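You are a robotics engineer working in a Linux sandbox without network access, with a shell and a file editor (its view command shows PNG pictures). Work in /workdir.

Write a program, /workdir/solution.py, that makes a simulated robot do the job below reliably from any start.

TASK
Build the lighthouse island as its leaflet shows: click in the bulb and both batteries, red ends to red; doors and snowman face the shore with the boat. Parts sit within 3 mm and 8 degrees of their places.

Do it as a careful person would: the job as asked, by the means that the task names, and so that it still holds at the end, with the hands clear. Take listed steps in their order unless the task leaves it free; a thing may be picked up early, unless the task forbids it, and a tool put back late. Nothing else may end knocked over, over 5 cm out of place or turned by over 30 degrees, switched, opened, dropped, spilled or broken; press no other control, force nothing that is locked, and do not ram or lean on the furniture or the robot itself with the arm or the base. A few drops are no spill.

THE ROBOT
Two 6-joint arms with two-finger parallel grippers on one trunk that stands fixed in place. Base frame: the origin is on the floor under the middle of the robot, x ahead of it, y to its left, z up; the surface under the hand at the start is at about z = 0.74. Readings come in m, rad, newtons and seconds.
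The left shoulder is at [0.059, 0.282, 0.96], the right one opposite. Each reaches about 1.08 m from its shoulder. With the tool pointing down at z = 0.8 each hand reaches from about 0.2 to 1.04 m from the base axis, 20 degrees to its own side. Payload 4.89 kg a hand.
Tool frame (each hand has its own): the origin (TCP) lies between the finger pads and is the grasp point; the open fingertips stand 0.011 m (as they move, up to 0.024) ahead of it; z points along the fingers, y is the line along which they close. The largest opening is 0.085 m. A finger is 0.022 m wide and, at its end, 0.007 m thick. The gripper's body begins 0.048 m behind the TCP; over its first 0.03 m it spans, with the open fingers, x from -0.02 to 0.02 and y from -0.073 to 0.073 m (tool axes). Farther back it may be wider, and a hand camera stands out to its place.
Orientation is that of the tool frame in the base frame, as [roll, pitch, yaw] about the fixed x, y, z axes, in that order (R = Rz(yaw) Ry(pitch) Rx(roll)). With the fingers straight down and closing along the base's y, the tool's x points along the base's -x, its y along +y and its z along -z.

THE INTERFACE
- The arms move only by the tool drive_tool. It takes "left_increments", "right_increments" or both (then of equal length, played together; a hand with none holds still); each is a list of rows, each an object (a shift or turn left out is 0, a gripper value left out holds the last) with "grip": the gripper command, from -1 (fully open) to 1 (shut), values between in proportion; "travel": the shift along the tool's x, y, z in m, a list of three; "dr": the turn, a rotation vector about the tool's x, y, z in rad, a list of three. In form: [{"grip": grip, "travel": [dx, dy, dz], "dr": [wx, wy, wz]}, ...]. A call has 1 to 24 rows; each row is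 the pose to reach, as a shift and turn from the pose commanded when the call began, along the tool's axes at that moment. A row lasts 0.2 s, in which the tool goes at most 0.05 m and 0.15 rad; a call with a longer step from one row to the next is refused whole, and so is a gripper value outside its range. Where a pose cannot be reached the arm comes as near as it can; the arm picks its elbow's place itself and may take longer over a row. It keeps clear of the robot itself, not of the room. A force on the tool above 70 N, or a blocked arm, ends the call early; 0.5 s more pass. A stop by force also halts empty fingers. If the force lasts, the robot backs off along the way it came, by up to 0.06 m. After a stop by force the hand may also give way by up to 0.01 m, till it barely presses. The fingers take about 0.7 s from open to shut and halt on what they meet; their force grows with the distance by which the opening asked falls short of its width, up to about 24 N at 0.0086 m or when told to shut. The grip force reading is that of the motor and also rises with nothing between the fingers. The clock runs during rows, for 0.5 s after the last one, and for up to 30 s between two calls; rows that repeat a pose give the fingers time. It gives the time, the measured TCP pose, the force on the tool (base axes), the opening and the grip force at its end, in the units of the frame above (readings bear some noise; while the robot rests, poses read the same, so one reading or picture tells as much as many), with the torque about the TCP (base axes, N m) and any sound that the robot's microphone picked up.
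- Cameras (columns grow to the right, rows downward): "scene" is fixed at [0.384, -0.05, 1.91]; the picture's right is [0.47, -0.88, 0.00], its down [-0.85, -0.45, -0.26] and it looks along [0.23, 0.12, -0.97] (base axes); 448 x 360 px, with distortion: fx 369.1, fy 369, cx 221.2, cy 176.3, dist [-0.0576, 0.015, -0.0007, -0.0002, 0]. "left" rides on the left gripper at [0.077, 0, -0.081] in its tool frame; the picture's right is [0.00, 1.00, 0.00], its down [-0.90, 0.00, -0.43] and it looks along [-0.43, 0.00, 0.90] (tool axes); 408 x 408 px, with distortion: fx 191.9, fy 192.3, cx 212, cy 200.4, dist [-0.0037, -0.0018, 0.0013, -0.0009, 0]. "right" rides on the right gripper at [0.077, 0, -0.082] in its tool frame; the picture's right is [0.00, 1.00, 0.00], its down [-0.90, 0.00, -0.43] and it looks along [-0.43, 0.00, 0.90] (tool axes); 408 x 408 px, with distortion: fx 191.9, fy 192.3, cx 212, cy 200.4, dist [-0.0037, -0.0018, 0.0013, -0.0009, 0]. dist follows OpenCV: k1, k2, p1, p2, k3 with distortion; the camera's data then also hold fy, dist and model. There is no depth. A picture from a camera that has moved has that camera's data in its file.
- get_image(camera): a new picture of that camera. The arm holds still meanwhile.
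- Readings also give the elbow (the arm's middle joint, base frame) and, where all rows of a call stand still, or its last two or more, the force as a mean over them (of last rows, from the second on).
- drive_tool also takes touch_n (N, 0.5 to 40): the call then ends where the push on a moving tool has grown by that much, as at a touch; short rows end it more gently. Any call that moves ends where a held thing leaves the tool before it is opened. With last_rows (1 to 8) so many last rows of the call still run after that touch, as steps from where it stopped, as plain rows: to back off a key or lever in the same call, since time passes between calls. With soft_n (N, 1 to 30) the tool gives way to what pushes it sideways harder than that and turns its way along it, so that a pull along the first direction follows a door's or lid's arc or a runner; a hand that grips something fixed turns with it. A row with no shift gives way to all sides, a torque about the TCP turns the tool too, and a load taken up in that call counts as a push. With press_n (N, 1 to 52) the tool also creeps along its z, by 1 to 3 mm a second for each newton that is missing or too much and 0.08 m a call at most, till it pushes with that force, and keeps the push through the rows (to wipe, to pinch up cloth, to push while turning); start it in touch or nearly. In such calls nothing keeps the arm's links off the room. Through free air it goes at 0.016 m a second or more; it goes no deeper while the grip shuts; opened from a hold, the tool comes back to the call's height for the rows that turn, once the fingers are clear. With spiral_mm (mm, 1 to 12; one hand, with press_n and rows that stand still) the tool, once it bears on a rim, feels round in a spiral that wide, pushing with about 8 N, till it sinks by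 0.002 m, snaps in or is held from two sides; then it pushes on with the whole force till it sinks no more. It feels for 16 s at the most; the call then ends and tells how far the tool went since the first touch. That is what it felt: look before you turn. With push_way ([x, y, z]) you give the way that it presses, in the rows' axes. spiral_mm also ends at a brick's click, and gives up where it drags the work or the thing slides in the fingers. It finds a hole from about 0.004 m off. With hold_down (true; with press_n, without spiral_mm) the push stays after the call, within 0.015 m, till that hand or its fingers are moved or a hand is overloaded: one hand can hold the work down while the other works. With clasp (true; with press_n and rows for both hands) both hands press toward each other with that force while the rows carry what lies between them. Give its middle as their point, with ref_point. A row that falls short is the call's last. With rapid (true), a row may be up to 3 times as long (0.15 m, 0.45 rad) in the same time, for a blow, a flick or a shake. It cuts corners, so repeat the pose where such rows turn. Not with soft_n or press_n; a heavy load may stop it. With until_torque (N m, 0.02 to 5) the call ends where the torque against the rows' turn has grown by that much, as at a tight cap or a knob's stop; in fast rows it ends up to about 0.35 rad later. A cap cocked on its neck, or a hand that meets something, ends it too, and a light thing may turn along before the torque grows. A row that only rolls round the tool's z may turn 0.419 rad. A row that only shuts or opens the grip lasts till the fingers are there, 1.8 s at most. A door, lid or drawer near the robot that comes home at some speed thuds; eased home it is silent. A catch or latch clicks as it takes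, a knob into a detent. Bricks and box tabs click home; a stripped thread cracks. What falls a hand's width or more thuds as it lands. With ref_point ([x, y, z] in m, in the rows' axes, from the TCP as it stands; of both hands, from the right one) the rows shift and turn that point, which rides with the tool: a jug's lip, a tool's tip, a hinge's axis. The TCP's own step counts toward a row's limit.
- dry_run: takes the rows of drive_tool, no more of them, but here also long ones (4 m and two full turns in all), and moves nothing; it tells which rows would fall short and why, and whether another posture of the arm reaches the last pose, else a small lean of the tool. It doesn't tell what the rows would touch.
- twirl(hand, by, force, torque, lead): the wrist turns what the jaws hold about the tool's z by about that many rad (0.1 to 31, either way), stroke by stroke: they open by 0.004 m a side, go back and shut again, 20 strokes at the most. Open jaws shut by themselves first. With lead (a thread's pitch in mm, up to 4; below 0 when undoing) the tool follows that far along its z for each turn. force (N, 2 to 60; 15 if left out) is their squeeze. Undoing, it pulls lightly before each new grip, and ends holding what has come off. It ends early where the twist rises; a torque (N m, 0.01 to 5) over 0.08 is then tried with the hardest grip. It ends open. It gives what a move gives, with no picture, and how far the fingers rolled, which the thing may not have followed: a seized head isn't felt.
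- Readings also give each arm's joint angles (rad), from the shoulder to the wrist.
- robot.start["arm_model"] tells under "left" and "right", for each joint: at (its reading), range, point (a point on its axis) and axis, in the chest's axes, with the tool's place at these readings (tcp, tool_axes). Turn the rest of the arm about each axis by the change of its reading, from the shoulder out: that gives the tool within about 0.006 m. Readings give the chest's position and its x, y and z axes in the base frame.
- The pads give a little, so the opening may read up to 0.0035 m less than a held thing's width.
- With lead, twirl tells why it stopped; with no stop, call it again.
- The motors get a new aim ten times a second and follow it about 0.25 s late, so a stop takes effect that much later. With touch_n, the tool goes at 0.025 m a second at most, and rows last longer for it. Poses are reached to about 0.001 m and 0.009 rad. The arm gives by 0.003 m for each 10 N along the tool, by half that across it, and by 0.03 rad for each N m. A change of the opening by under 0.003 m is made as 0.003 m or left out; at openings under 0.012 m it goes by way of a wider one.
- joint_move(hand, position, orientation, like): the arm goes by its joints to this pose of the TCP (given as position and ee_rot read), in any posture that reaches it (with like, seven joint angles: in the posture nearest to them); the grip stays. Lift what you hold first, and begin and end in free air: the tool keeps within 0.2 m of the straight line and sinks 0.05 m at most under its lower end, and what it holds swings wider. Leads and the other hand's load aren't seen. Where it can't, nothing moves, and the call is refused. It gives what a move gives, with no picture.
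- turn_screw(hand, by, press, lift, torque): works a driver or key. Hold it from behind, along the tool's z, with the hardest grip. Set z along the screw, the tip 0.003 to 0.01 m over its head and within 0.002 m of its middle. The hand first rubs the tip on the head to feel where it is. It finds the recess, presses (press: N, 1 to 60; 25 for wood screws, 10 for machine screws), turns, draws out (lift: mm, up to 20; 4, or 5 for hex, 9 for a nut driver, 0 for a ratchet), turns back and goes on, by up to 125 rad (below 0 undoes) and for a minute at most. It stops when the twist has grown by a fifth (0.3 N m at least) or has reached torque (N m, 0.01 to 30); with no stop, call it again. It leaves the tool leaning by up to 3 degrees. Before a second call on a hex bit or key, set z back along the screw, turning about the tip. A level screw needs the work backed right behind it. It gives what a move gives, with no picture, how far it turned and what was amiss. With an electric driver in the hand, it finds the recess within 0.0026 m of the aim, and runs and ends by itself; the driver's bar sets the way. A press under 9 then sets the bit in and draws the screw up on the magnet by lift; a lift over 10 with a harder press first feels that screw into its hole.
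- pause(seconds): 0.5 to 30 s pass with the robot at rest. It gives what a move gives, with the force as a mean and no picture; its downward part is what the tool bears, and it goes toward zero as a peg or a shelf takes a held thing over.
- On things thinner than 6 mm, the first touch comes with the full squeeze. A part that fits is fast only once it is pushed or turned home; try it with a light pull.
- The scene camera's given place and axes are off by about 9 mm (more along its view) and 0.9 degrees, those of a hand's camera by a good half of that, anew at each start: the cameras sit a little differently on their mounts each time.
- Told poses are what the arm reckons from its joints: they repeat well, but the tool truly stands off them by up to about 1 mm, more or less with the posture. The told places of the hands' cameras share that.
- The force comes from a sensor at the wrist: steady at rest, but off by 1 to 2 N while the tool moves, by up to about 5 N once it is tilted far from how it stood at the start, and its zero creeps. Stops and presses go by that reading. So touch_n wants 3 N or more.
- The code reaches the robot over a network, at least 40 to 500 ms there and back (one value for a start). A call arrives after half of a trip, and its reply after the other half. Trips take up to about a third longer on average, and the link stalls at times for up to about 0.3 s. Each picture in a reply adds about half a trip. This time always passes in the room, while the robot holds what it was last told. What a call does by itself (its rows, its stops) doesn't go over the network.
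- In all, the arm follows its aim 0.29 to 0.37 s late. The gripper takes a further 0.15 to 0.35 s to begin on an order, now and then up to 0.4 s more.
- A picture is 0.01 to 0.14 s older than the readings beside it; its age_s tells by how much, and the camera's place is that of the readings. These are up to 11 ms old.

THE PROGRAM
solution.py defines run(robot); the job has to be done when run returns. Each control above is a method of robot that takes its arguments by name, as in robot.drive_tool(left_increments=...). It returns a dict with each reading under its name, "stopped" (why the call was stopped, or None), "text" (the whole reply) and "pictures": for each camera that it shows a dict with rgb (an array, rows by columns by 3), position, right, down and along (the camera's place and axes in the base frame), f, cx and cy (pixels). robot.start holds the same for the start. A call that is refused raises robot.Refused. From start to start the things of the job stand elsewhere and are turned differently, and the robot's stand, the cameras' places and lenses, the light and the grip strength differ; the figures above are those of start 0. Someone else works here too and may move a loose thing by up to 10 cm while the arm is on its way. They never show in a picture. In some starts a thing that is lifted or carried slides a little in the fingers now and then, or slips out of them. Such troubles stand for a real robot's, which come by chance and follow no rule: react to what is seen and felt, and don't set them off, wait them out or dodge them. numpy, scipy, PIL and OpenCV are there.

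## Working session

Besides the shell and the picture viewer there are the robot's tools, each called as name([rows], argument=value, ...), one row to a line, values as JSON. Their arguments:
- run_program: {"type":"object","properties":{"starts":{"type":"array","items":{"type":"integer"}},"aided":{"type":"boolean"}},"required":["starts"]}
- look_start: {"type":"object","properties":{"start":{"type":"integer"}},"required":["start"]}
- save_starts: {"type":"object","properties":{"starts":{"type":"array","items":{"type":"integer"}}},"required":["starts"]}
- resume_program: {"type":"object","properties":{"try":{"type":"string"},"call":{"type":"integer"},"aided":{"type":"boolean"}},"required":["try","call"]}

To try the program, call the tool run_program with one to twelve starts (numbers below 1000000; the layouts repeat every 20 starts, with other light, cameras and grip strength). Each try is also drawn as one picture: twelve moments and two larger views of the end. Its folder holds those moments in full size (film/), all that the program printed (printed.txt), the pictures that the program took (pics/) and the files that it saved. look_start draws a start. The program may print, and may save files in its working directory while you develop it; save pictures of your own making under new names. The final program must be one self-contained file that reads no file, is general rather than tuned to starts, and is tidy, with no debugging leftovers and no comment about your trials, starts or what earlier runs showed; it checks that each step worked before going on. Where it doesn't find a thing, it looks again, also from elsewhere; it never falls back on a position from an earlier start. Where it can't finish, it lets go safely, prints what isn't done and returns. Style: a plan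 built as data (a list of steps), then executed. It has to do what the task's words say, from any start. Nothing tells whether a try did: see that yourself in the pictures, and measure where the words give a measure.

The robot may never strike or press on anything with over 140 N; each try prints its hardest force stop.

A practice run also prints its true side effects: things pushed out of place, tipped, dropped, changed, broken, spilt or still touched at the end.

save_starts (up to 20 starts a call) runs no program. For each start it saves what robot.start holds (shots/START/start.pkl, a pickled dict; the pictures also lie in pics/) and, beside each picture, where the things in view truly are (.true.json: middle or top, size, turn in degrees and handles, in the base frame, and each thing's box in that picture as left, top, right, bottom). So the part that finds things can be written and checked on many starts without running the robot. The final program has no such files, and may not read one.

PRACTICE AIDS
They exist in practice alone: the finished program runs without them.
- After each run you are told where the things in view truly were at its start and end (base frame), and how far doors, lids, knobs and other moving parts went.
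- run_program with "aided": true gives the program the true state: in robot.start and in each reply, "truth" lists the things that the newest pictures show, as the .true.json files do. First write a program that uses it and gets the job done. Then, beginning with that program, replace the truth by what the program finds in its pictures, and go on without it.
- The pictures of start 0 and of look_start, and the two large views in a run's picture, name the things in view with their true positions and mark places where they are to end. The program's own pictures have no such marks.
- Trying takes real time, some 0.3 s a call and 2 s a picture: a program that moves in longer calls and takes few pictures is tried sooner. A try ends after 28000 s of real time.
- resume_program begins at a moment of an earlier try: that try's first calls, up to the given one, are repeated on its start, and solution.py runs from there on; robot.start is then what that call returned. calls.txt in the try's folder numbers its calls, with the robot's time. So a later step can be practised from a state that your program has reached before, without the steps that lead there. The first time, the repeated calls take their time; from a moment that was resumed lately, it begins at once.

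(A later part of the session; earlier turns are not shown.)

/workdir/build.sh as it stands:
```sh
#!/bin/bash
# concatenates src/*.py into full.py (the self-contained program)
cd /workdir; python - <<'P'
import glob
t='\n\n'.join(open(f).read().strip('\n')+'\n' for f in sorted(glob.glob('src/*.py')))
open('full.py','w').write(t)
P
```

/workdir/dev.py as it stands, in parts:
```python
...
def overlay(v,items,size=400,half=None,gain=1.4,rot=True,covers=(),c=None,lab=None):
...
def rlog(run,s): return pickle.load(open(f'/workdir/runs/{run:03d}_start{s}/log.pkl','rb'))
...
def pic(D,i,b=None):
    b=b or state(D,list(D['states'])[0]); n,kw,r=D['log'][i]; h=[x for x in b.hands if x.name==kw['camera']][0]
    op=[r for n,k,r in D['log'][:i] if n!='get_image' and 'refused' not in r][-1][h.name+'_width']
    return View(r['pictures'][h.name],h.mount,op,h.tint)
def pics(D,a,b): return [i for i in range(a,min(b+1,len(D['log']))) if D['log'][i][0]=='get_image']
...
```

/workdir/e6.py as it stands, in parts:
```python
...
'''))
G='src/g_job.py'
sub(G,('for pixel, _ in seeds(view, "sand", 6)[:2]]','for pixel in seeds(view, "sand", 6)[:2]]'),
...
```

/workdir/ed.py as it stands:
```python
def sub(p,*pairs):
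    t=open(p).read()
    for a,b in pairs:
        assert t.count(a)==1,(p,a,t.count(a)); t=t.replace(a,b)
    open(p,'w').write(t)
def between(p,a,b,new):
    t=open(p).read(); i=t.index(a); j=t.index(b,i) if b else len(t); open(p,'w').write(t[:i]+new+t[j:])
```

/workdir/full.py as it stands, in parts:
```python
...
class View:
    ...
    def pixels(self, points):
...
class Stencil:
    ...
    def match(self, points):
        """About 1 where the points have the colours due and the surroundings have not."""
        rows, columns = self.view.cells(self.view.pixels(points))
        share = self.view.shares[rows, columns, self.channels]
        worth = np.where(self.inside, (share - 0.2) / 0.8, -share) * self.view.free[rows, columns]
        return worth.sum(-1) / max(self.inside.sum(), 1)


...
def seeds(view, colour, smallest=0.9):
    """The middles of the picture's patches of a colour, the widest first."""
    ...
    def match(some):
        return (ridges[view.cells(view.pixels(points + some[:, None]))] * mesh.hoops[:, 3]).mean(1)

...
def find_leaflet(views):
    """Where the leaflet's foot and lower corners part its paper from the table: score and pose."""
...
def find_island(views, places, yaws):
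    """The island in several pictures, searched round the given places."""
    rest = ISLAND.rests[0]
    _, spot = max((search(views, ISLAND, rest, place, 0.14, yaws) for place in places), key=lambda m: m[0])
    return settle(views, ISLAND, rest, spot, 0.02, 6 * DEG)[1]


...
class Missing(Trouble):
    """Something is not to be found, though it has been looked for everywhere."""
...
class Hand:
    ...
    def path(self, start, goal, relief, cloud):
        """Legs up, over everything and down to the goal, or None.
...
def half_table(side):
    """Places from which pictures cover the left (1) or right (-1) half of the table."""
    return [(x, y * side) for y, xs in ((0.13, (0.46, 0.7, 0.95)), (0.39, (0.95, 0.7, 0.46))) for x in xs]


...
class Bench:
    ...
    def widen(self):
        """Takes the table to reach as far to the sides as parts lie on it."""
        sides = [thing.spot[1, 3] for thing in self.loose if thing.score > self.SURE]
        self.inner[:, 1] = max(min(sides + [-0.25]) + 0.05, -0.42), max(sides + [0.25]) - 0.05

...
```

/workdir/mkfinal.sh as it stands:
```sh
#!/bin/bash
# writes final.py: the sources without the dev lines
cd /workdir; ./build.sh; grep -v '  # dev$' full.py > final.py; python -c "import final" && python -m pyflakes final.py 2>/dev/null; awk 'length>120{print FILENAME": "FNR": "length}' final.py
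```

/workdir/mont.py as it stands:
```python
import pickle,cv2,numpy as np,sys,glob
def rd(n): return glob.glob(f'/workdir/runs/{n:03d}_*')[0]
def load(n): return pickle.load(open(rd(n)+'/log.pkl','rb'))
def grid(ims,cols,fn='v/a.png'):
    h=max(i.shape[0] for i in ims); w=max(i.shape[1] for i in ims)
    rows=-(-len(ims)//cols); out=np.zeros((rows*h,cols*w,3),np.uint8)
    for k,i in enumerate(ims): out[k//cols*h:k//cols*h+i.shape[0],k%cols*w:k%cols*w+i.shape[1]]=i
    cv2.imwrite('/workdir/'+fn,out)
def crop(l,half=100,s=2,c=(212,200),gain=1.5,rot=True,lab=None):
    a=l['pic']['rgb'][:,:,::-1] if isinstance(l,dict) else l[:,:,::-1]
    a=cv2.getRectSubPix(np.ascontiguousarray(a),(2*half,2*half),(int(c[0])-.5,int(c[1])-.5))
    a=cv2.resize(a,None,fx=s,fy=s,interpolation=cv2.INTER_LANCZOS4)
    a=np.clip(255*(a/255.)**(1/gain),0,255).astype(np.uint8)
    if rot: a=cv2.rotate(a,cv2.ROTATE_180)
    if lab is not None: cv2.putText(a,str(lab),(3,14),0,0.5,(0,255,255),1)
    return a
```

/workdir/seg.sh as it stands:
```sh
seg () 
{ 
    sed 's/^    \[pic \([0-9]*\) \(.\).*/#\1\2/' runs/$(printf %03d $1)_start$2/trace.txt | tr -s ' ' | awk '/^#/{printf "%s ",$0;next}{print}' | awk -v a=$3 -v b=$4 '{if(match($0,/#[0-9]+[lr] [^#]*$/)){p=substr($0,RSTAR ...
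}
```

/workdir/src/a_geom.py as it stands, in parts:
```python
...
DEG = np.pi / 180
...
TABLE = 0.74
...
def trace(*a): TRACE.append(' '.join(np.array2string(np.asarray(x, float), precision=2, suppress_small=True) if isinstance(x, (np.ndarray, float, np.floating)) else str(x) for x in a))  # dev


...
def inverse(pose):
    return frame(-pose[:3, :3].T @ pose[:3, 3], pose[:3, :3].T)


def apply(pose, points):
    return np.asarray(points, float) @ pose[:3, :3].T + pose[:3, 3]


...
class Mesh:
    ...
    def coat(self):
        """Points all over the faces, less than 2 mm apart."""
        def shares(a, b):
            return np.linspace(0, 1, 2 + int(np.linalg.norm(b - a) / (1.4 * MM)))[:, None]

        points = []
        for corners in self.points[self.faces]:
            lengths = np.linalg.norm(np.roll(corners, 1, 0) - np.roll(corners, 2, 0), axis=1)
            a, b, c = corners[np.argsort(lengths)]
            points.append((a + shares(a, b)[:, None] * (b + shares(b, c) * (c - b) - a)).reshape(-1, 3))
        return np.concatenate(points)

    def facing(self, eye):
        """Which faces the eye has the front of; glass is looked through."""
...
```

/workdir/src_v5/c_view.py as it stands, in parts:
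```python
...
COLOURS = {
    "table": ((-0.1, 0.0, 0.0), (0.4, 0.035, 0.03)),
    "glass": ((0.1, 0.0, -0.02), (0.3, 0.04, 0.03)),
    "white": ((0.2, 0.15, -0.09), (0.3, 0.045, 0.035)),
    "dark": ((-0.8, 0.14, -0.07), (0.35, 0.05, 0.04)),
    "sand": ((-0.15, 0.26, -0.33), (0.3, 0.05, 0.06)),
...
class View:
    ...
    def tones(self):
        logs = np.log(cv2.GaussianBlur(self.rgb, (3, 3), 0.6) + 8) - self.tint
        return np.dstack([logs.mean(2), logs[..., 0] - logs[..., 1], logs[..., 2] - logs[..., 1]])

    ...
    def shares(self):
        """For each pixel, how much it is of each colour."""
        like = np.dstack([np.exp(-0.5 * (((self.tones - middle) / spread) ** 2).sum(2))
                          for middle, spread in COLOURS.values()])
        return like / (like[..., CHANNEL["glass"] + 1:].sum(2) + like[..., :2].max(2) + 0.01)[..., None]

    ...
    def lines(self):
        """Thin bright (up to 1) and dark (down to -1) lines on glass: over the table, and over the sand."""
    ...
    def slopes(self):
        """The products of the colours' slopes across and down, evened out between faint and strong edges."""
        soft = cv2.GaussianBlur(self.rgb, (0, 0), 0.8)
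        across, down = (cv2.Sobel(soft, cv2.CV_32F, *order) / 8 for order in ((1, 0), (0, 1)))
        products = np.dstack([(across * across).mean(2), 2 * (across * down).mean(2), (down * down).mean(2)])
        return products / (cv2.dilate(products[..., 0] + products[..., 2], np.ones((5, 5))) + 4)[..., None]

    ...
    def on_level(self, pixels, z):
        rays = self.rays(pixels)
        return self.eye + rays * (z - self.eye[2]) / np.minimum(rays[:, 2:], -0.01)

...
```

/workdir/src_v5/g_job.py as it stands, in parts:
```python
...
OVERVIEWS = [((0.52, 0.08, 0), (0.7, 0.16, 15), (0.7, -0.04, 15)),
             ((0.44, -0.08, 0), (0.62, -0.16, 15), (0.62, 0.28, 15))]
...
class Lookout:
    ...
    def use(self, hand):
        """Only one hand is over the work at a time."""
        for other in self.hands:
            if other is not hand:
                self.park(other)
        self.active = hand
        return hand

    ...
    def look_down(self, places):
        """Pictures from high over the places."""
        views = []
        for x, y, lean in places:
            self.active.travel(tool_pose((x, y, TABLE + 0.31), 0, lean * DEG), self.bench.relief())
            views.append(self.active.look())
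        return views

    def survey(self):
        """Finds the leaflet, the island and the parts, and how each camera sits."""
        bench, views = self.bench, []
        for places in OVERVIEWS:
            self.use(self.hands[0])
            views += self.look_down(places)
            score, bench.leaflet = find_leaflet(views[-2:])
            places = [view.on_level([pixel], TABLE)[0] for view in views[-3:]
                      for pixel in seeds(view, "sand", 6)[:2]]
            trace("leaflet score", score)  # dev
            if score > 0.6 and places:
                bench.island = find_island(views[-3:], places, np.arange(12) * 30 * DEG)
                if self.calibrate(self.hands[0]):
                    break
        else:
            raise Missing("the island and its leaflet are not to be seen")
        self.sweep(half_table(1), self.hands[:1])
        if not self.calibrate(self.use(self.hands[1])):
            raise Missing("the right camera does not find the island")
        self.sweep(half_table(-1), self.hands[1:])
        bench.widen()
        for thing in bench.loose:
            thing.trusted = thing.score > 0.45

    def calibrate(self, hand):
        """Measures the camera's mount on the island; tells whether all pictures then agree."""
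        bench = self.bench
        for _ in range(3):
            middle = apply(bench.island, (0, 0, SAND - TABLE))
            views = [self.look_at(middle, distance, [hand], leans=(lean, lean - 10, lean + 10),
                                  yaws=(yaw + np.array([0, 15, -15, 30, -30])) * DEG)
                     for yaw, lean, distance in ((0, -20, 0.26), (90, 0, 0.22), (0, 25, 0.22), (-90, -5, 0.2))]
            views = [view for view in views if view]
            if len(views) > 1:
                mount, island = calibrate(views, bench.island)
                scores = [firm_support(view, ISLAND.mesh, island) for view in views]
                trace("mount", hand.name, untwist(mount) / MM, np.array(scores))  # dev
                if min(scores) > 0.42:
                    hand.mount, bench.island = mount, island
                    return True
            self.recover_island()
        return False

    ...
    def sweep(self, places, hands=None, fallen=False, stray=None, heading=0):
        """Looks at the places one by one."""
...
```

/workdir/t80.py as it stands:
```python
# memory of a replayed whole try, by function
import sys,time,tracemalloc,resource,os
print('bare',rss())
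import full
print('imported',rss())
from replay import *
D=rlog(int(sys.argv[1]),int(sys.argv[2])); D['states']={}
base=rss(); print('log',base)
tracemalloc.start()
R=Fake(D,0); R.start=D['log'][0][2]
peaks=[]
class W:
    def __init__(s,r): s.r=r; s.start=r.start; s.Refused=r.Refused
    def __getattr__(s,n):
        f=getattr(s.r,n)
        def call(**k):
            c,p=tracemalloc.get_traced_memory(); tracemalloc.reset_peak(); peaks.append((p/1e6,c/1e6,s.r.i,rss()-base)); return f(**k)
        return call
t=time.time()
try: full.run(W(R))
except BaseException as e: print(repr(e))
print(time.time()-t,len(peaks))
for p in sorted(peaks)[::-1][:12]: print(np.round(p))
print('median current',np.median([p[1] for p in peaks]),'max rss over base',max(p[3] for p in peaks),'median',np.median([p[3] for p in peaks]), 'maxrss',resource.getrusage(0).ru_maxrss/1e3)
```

```bash
cd /workdir && python - <<'E'
from ed import *
sub('src/c_view.py',
('''                          for middle, spread in COLOURS.values()])''','''                          for middle, spread in np.float32([*COLOURS.values()])])'''))
sub('src/a_geom.py',
('''        return np.concatenate(points)

    def facing''','''        return np.concatenate(points, dtype=np.float32)

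    def facing'''))
between('src/g_job.py','    def survey(self):','    def calibrate(self, hand):','''    def find_fixtures(self, places):
        """Looks for the leaflet and the island from over the places; tells whether both are found."""
        bench, views = self.bench, self.look_down(places)
        score, bench.leaflet = find_leaflet(views[-2:])
        places = [view.on_level([pixel], TABLE)[0] for view in views for pixel in seeds(view, "sand", 6)[:2]]
        trace("leaflet score", score)  # dev
        if score < 0.6 or not places:
            return False
        bench.island = find_island(views, places, np.arange(12) * 30 * DEG)
        return True

    def survey(self):
        """Finds the leaflet, the island and the parts, and how each camera sits."""
        bench, (left, right) = self.bench, self.hands
        self.use(left)
        if not any(self.find_fixtures(places) and self.calibrate(left) for places in OVERVIEWS):
            raise Missing("the island and its leaflet are not to be seen")
        self.sweep(half_table(1), [left])
        if not self.calibrate(self.use(right)):
            raise Missing("the right camera does not find the island")
        self.sweep(half_table(-1), [right])
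        bench.widen()
        for thing in bench.loose:
            thing.trusted = thing.score > 0.45

''')
E
./mkfinal.sh; python - <<'E'
import sys; sys.path.insert(0,'/workdir')
from dev import *
D=rlog(31,105); v=pic(D,pics(D,20,30)[0]); print(v.tint.dtype,v.tones.dtype,v.shares.dtype,v.slopes.dtype,v.lines[0].dtype,v.lines[1].dtype)
E
python t80.py 31 105
```

```text
float32 float32 float32 float32 float32 float32
bare 13.254656
imported 98.074624
log 177.696768
The lighthouse island is built.
103.62169146537781 366
[105.  44.  15.  79.]
[101.  54. 285.  80.]
[95. 35. 36. 75.]
[ 91.  65. 347.  96.]
[ 89.  54. 272.  79.]
[ 88.  51. 133.  79.]
[ 82.  65. 344. 110.]
[ 81.  65. 339. 108.]
[76. 50. 94. 86.]
[ 75.  54. 291.  87.]
[ 74.  53. 341. 108.]
[74. 49. 55. 78.]
median current 41.40987 max rss over base 109.51475200000002 median 87.904256 maxrss 291.172
```

```bash
cd /workdir && . ./seg.sh; seg 31 107 410 500 | head -60; seg 31 109 48 80 | head -30
```

```text
#412r held [ 0.2 -0.25 0.39] 0.77
#414r load 0.43
island [-0.02 -0.5 ] -0.09 0.81
#417r load 0.44
set boat 0 9.15 [0.04 0.09] [-0.3 -0.1 1.8] True False -9.9 [0. 0.]
#420r load 0.44
set boat 1 9.63 [0.22 0.34] [-0.1 -0.1 2.4] True False -9.9 [0. 1.2]
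#423r load 0.45
set boat 2 9.26 [ 0.03 -0.01] [0.5 0.1 1.3] True False -9.9 [ 0. -1.2]
#426r load 0.49
set boat 3 9.19 [0.44 0.14] [-0.1 -0.2 1. ] True False -9.9 [1.3 0. ]
#429r load 0.51
set boat 4 8.08 [0.73 0.01] [0.1 0.2 0.9] True False -9.9 [-1.3 0. ]
#431r load 0.51
island [ 0.21 -0.02] 0.06 0.75
#434r load 0.5
set boat 0 12.65 [-0.49 0.45] [ 0.3 -0.6 1.7] True False -9.9 [0. 2.3]
#436r load 0.51
island [-0.1 0.06] 0. 0.77
#439r load 0.52
set boat 0 11.75 [0.74 0.68] [ 0.5 -0.1 0.6] True False -9.9 [ 0. -2.3]
#442r load 0.55
set boat 1 8.75 [0.91 0.46] [0.3 0. 1.6] True False -9.9 [1.5 1.6]
#445r load 0.5
set boat 2 8.14 [0.03 0.34] [ 0.6 -0.3 1.5] True False -9.9 [-1.5 -1.6]
#448r load 0.51
set boat 3 8.52 [-0.2 0.16] [0.2 0. 1. ] True False -9.9 [ 1.5 -1.6]
#451r load 0.56
set boat 4 8.22 [-0.11 -0.28] [ 0. -0.5 1.2] True False -9.9 [-1.5 1.6]
#453r load 0.54
island [-0.02 -0.19] -0.02 0.77
#456r load 0.59
set boat 0 4.83 [0.48 0.03] [0. 0.3 1. ] True False -9.9 [2.6 0. ]
#459r load 0.56
set boat 1 3.45 [0.24 0.55] [0.6 0. 1.5] True False -9.9 [-2.6 0. ]
PRINT boat: the boat does not go in
TROUBLE the boat does not go in
#461r bare 283 1.
load 0.59
put down boat [ 0.53 -0.19] 1.5 -10.03 [0.4 0.4 1. ]
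#464r #468r #470r #472r #474r study boat 3 0 [ 0.53 -0.19 0.74] 0. 0.63
thing 0 [ 0.53 -0.19 0.74] 0.63
route right 5.44 -0.18 -10. 0. 14.
#476r refind boat 0.66 [ 0.38 -0.41] 0.25
gripped boat 25.2 [0.19 0.06 0.22] [0.4 0.4 2.3]
#479r held [-0.07 -0.07 -0.59] 0.69
#481r load 0.72
island [0.06 0.35] 0.03 0.78
#484r load 0.86
set boat 0 -0.01 [0.05 0.25] [0.8 0.3 1.6] True False -10.16 [0. 0.]
#487r island [ 0.04 -0.12] -0.04 0.79
check boat [-0.04 0.31 0. 0. -0.03] 0.78
== roof 487
#489r check roof [ 0.03 -0.42 0. 0. -0.08] 0.9
== dome 489
#491r check dome [-0.51 0.15 0. 0. 0. ] 0.87
== back palm crown 491
#493r check back palm crown [-0.4 0.15 0. 0. -0.04] 0.82
== front palm crown 493
#495r check front palm crown [-0.34 -0.22 0. 0. -0.18] 0.83
#38r #40r #42r #44r #46r #48r loose [('roof', 0.88), ('dome', 0.81), ('pane', 0.78), ('wide ring', 0.78), ('narrow ring', 0.77), ('widest ring', 0.76), ('palm crown', 0.7
== back battery 48
thing 0 [0.88 0.08 0.74] 0.7
route right 6.77 60.33 20. 0. 14.
#50r refind battery 0.59 [ 0.64 -0.37] -0.44
gripped battery 13.7 [-0.54 0.55 0.07] [ 0.1 -0.7 0.9]
#53r held [-0.33 -0.1 0.48] 0.83
#55r load 0.84
island [-0.26 -0.33] -0.06 0.75
#58r load 0.7
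set back battery 0 5.72 [0.1 0.85] [ 0. -0.8 -1.1] True False 19.99 [0. 0.]
#61r load 0.76
set back battery 1 6.51 [-0.26 0.46] [ 0.2 -0.6 -0.5] True False 19.99 [-1.3 0. ]
#64r load 0.81
set back battery 2 5.78 [0.16 0.67] [-0.5 0.2 -1.3] True False 19.99 [1.3 0. ]
#67r load 0.75
set back battery 3 0.2 [-0.87 0.14] [-0.5 -1.1 -1.1] True False 19.99 [0. 1.2]
#70r touch [0.3 0.22 5.28] [ 0.2 -0.6 1.3] False
press [ 0.3 -0.08 0.18] [-0.5 -0.9 9.6] True
lag 0 [0.32 0.11 5.32] [ 0.26 -0.17 -0.06]
lag 1 [0.32 0.11 5.32] [ 0.26 -0.17 -0.06]
#79r island [-0.19 0.21] 0.03 0.9
check back battery [0.3 0.1 0. 0. 0.13] 0.7
== front battery 79
thing 0 [0.82 0.22 0.74] 0.63
route left 6.31 -109.45 -0. 0. 14.
```

```bash
cd /workdir && cat > t82.py <<'E'
# crops of the held thing in given pictures: t82.py run start i,j,k [half]
import sys
from dev import *
D=rlog(int(sys.argv[1]),int(sys.argv[2])); out=[]
for i in map(int,sys.argv[3].split(',')):
    v=pic(D,i); c=np.round(v.pixels(apply(v.tool,(0,0,0.015)))).astype(int)
    out.append(overlay(v,[],330,half=int((sys.argv[4:] or [50])[0]),c=c,lab=i))
    T=D['log'][i][2].get('truth') or []; T=T['things'] if isinstance(T,dict) else T
    for t in T:
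        p=apply(inverse(v.tool),t['centre'])
        if np.linalg.norm(p)<0.04 : print(i,t['name'],(p*1e3).round(1),t['yaw'],t['tilt'])
grid(out,min(4,len(out)))
E
python t82.py 31 107 412,414,417,434,459,479,481,484
```

```text
412 little rowboat [-6.8 -0.  17.5] 88.0 0
414 little rowboat [-8.7  0.1 19.2] 16.0 15
417 little rowboat [-8.7  0.  19.3] 16.0 15
434 little rowboat [-8.5 -0.5 19.8] 16.0 11
459 little rowboat [-7.6 -0.4 18.8] 15.0 3
479 little rowboat [-7.5 -0.6 17.5] -1.0 0
481 little rowboat [-7.2 -0.3 17.9] 16.0 0
484 little rowboat [-7.2  0.1 17.6] 16.0 0
```

View /workdir/v/a.png

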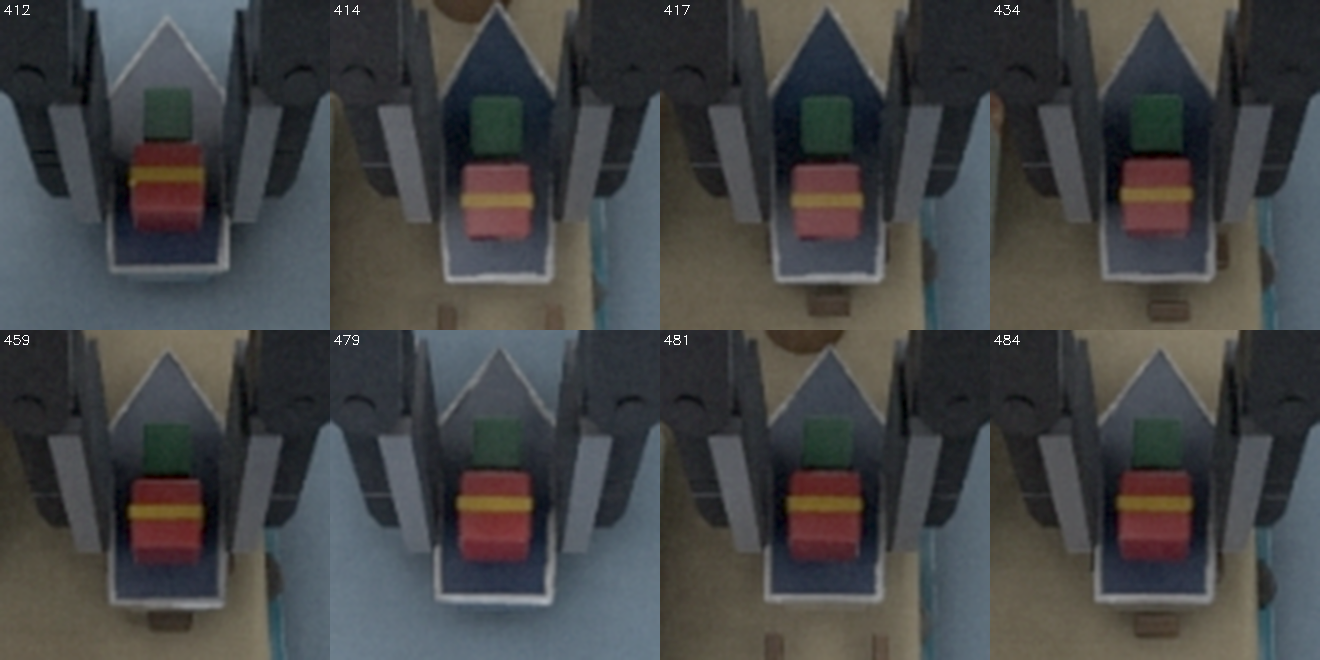

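```bash
cd /workdir && cat > t83.py <<'E'
import sys,glob,re,collections,numpy as np
R=collections.defaultdict(list)
for run in sys.argv[1:]:
    for f in glob.glob(f'runs/{int(run):03d}_*/trace.txt'):
        for l in open(f):
            m=re.match(r'TRUE (.*?) \[(.*)\] (\S+) (\S+)',l)
            if m: R[m[1]].append([*map(float,m[2].split()),float(m[3]),float(m[4])])
np.set_printoptions(precision=1,suppress=True,linewidth=200)
for k,v in R.items():
    v=np.array(v); print(f'{k:18s}',len(v),'mean',v.mean(0),'sd',v.std(0),'max r',np.hypot(v[:,0],v[:,1]).max().round(1),'max yaw',abs(v[:,3]).max())
print(np.sort(np.array(R['boat'])[:,0]))
E
python t83.py 29 30 31; ls start0 start0/pics; python - <<'E'
import json,glob
f=glob.glob('/workdir/shots/0/pics/*scene*.true.json'); print(f)
d=json.load(open(f[0])); T=d['things'] if isinstance(d,dict) else d
print(d.keys() if isinstance(d,dict) else '')
for t in T:
    if t['name'] in('island base','little rowboat'): print(t)
E
```

```text
cottage            19 mean [ 0.1 -0.4  0.2  0.   0. ] sd [0.6 0.6 0.  0.3 0. ] max r 1.8 max yaw 1.0
roof               19 mean [ 0.5 -0.7  0.3 -0.1  0. ] sd [0.6 0.7 0.  0.4 0. ] max r 2.6 max yaw 1.0
widest ring        19 mean [ 0.3  0.  -0.5 -0.5  0. ] sd [0.5 0.5 0.  1.1 0. ] max r 1.4 max yaw 2.0
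wide ring          19 mean [ 0.4  0.  -0.5  0.   0. ] sd [0.6 0.5 0.  0.  0. ] max r 1.7 max yaw 0.0
medium ring        19 mean [ 0.5  0.  -0.5  0.   0. ] sd [0.6 0.7 0.  0.  0. ] max r 1.8 max yaw 0.0
narrow ring        19 mean [ 0.4  0.  -0.5  0.   0. ] sd [0.6 0.7 0.  0.  0. ] max r 1.8 max yaw 0.0
narrowest ring     19 mean [ 0.4  0.1 -0.5  0.   0. ] sd [0.7 0.7 0.  0.  0. ] max r 2.0 max yaw 0.0
gallery            19 mean [ 0.2  0.1 -0.6  0.   0. ] sd [0.9 0.6 0.  0.  0. ] max r 2.0 max yaw 0.0
bulb               8 mean [0.7 0.3 0.4 0.  0. ] sd [0.9 0.7 0.  0.  0. ] max r 2.0 max yaw 0.0
pane               16 mean [ 0.   0.   0.   0.  11.2] sd [ 0.8  0.8  0.   0.  43.6] max r 2.2 max yaw 0.0
dome               16 mean [0.1 0.1 0.  0.  0. ] sd [0.9 0.7 0.  0.  0. ] max r 2.0 max yaw 0.0
back palm trunk    16 mean [-0.1 -0.1 -0.3  0.   0. ] sd [0.5 0.7 0.  0.  0. ] max r 1.7 max yaw 0.0
front palm trunk   16 mean [ 0.1 -0.2  0.6  0.   0. ] sd [0.5 0.7 0.3 0.  0. ] max r 1.6 max yaw 0.0
back palm crown    16 mean [-0.1 -0.4 -0.4  0.   0. ] sd [0.9 1.1 0.  0.  0. ] max r 2.6 max yaw 0.0
front palm crown   16 mean [-0.1 -0.   0.3  0.   0. ] sd [0.9 1.3 0.5 0.  0. ] max r 2.5 max yaw 0.0
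boat               15 mean [-0.3 -0.   0.3 -0.1  0. ] sd [0.8 0.3 0.  0.5 0. ] max r 2.6 max yaw 1.0
back battery       2 mean [-0.1 -0.8  1.2  0.  12.5] sd [0.  0.  0.  0.  0.5] max r 0.8 max yaw 0.0
snowman            3 mean [ 0.2 -0.1 -1.3  0.   0. ] sd [0.6 0.4 0.  0.8 0. ] max r 0.8 max yaw 1.0
front battery      2 mean [ 0.8 -0.5  1.2  0.  13.5] sd [0.7 0.6 0.  0.  3.5] max r 1.9 max yaw 0.0
[-2.6 -1.  -1.  -0.3 -0.3 -0.3 -0.3 -0.3 -0.2 -0.1 -0.  -0.   0.4  0.8  0.9]
start0:
pics

start0/pics:
000_left.json
000_left.png
000_right.json
000_right.png
000_scene.json
000_scene.png
['/workdir/shots/0/pics/000_scene.true.json']
dict_keys(['time_s', 'things'])
{'name': 'island base', 'centre': [0.647, 0.071, 0.761], 'size': [0.28, 0.15, 0.042], 'yaw': 45.0, 'tilt': 0, 'foot_top_z': [0.74, 0.782], 'box': [189, 141, 256, 230]}
{'name': 'little rowboat', 'centre': [0.867, -0.117, 0.753], 'size': [0.059, 0.026, 0.026], 'yaw': 84.0, 'tilt': 0, 'foot_top_z': [0.74, 0.766], 'box': [297, 145, 314, 157]}
```

```bash
cd /workdir && python - <<'E'
from dev import *
for run,s in ((31,102),(31,107),(30,87)):
    D=rlog(run,s); seen=None; print(s,[(k,v[0]) for k,v in D['states'].items() if k in('back battery','front battery','cottage')])
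    for i,(n,k,r) in enumerate(D['log'][:125]):
        T=r.get('truth') or []; T=T['things'] if isinstance(T,dict) else T
        for t in T:
            if 'batt' in t['name']: print('  ',i,t['name'],t['centre'],t['size'],t['yaw'],t['tilt'],t['foot_top_z'])
E
```

```text
102 [('back battery', 48), ('front battery', 73), ('cottage', 95)]
107 [('back battery', 48), ('front battery', 70), ('cottage', 92)]
   7 small battery [0.752, 0.041, 0.747] [0.05, 0.014, 0.014] -101.0 11 [0.739, 0.755]
   8 small battery [0.752, 0.041, 0.747] [0.05, 0.014, 0.014] -101.0 11 [0.739, 0.755]
   15 small battery [0.752, 0.041, 0.747] [0.05, 0.014, 0.014] -101.0 11 [0.739, 0.755]
   15 small battery [0.767, -0.056, 0.747] [0.05, 0.014, 0.014] 64.0 11 [0.739, 0.755]
   16 small battery [0.752, 0.041, 0.747] [0.05, 0.014, 0.014] -101.0 11 [0.739, 0.755]
   16 small battery [0.767, -0.056, 0.747] [0.05, 0.014, 0.014] 64.0 11 [0.739, 0.755]
   21 small battery [0.752, 0.041, 0.747] [0.05, 0.014, 0.014] -101.0 11 [0.739, 0.755]
   22 small battery [0.752, 0.041, 0.747] [0.05, 0.014, 0.014] -101.0 11 [0.739, 0.755]
   23 small battery [0.752, 0.041, 0.747] [0.05, 0.014, 0.014] -101.0 11 [0.739, 0.755]
   23 small battery [0.767, -0.056, 0.747] [0.05, 0.014, 0.014] 64.0 11 [0.739, 0.755]
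   24 small battery [0.752, 0.041, 0.747] [0.05, 0.014, 0.014] -101.0 11 [0.739, 0.755]
   24 small battery [0.767, -0.056, 0.747] [0.05, 0.014, 0.014] 64.0 11 [0.739, 0.755]
87 [('back battery', 48), ('front battery', 70), ('cottage', 92)]
```

```bash
cd /workdir && ./mkfinal.sh && python lint.py; cp final.py solution.py; cp final.py final_v3.py; rm -rf src_v5; cp -r src src_v5
```

```text
unused def run
```

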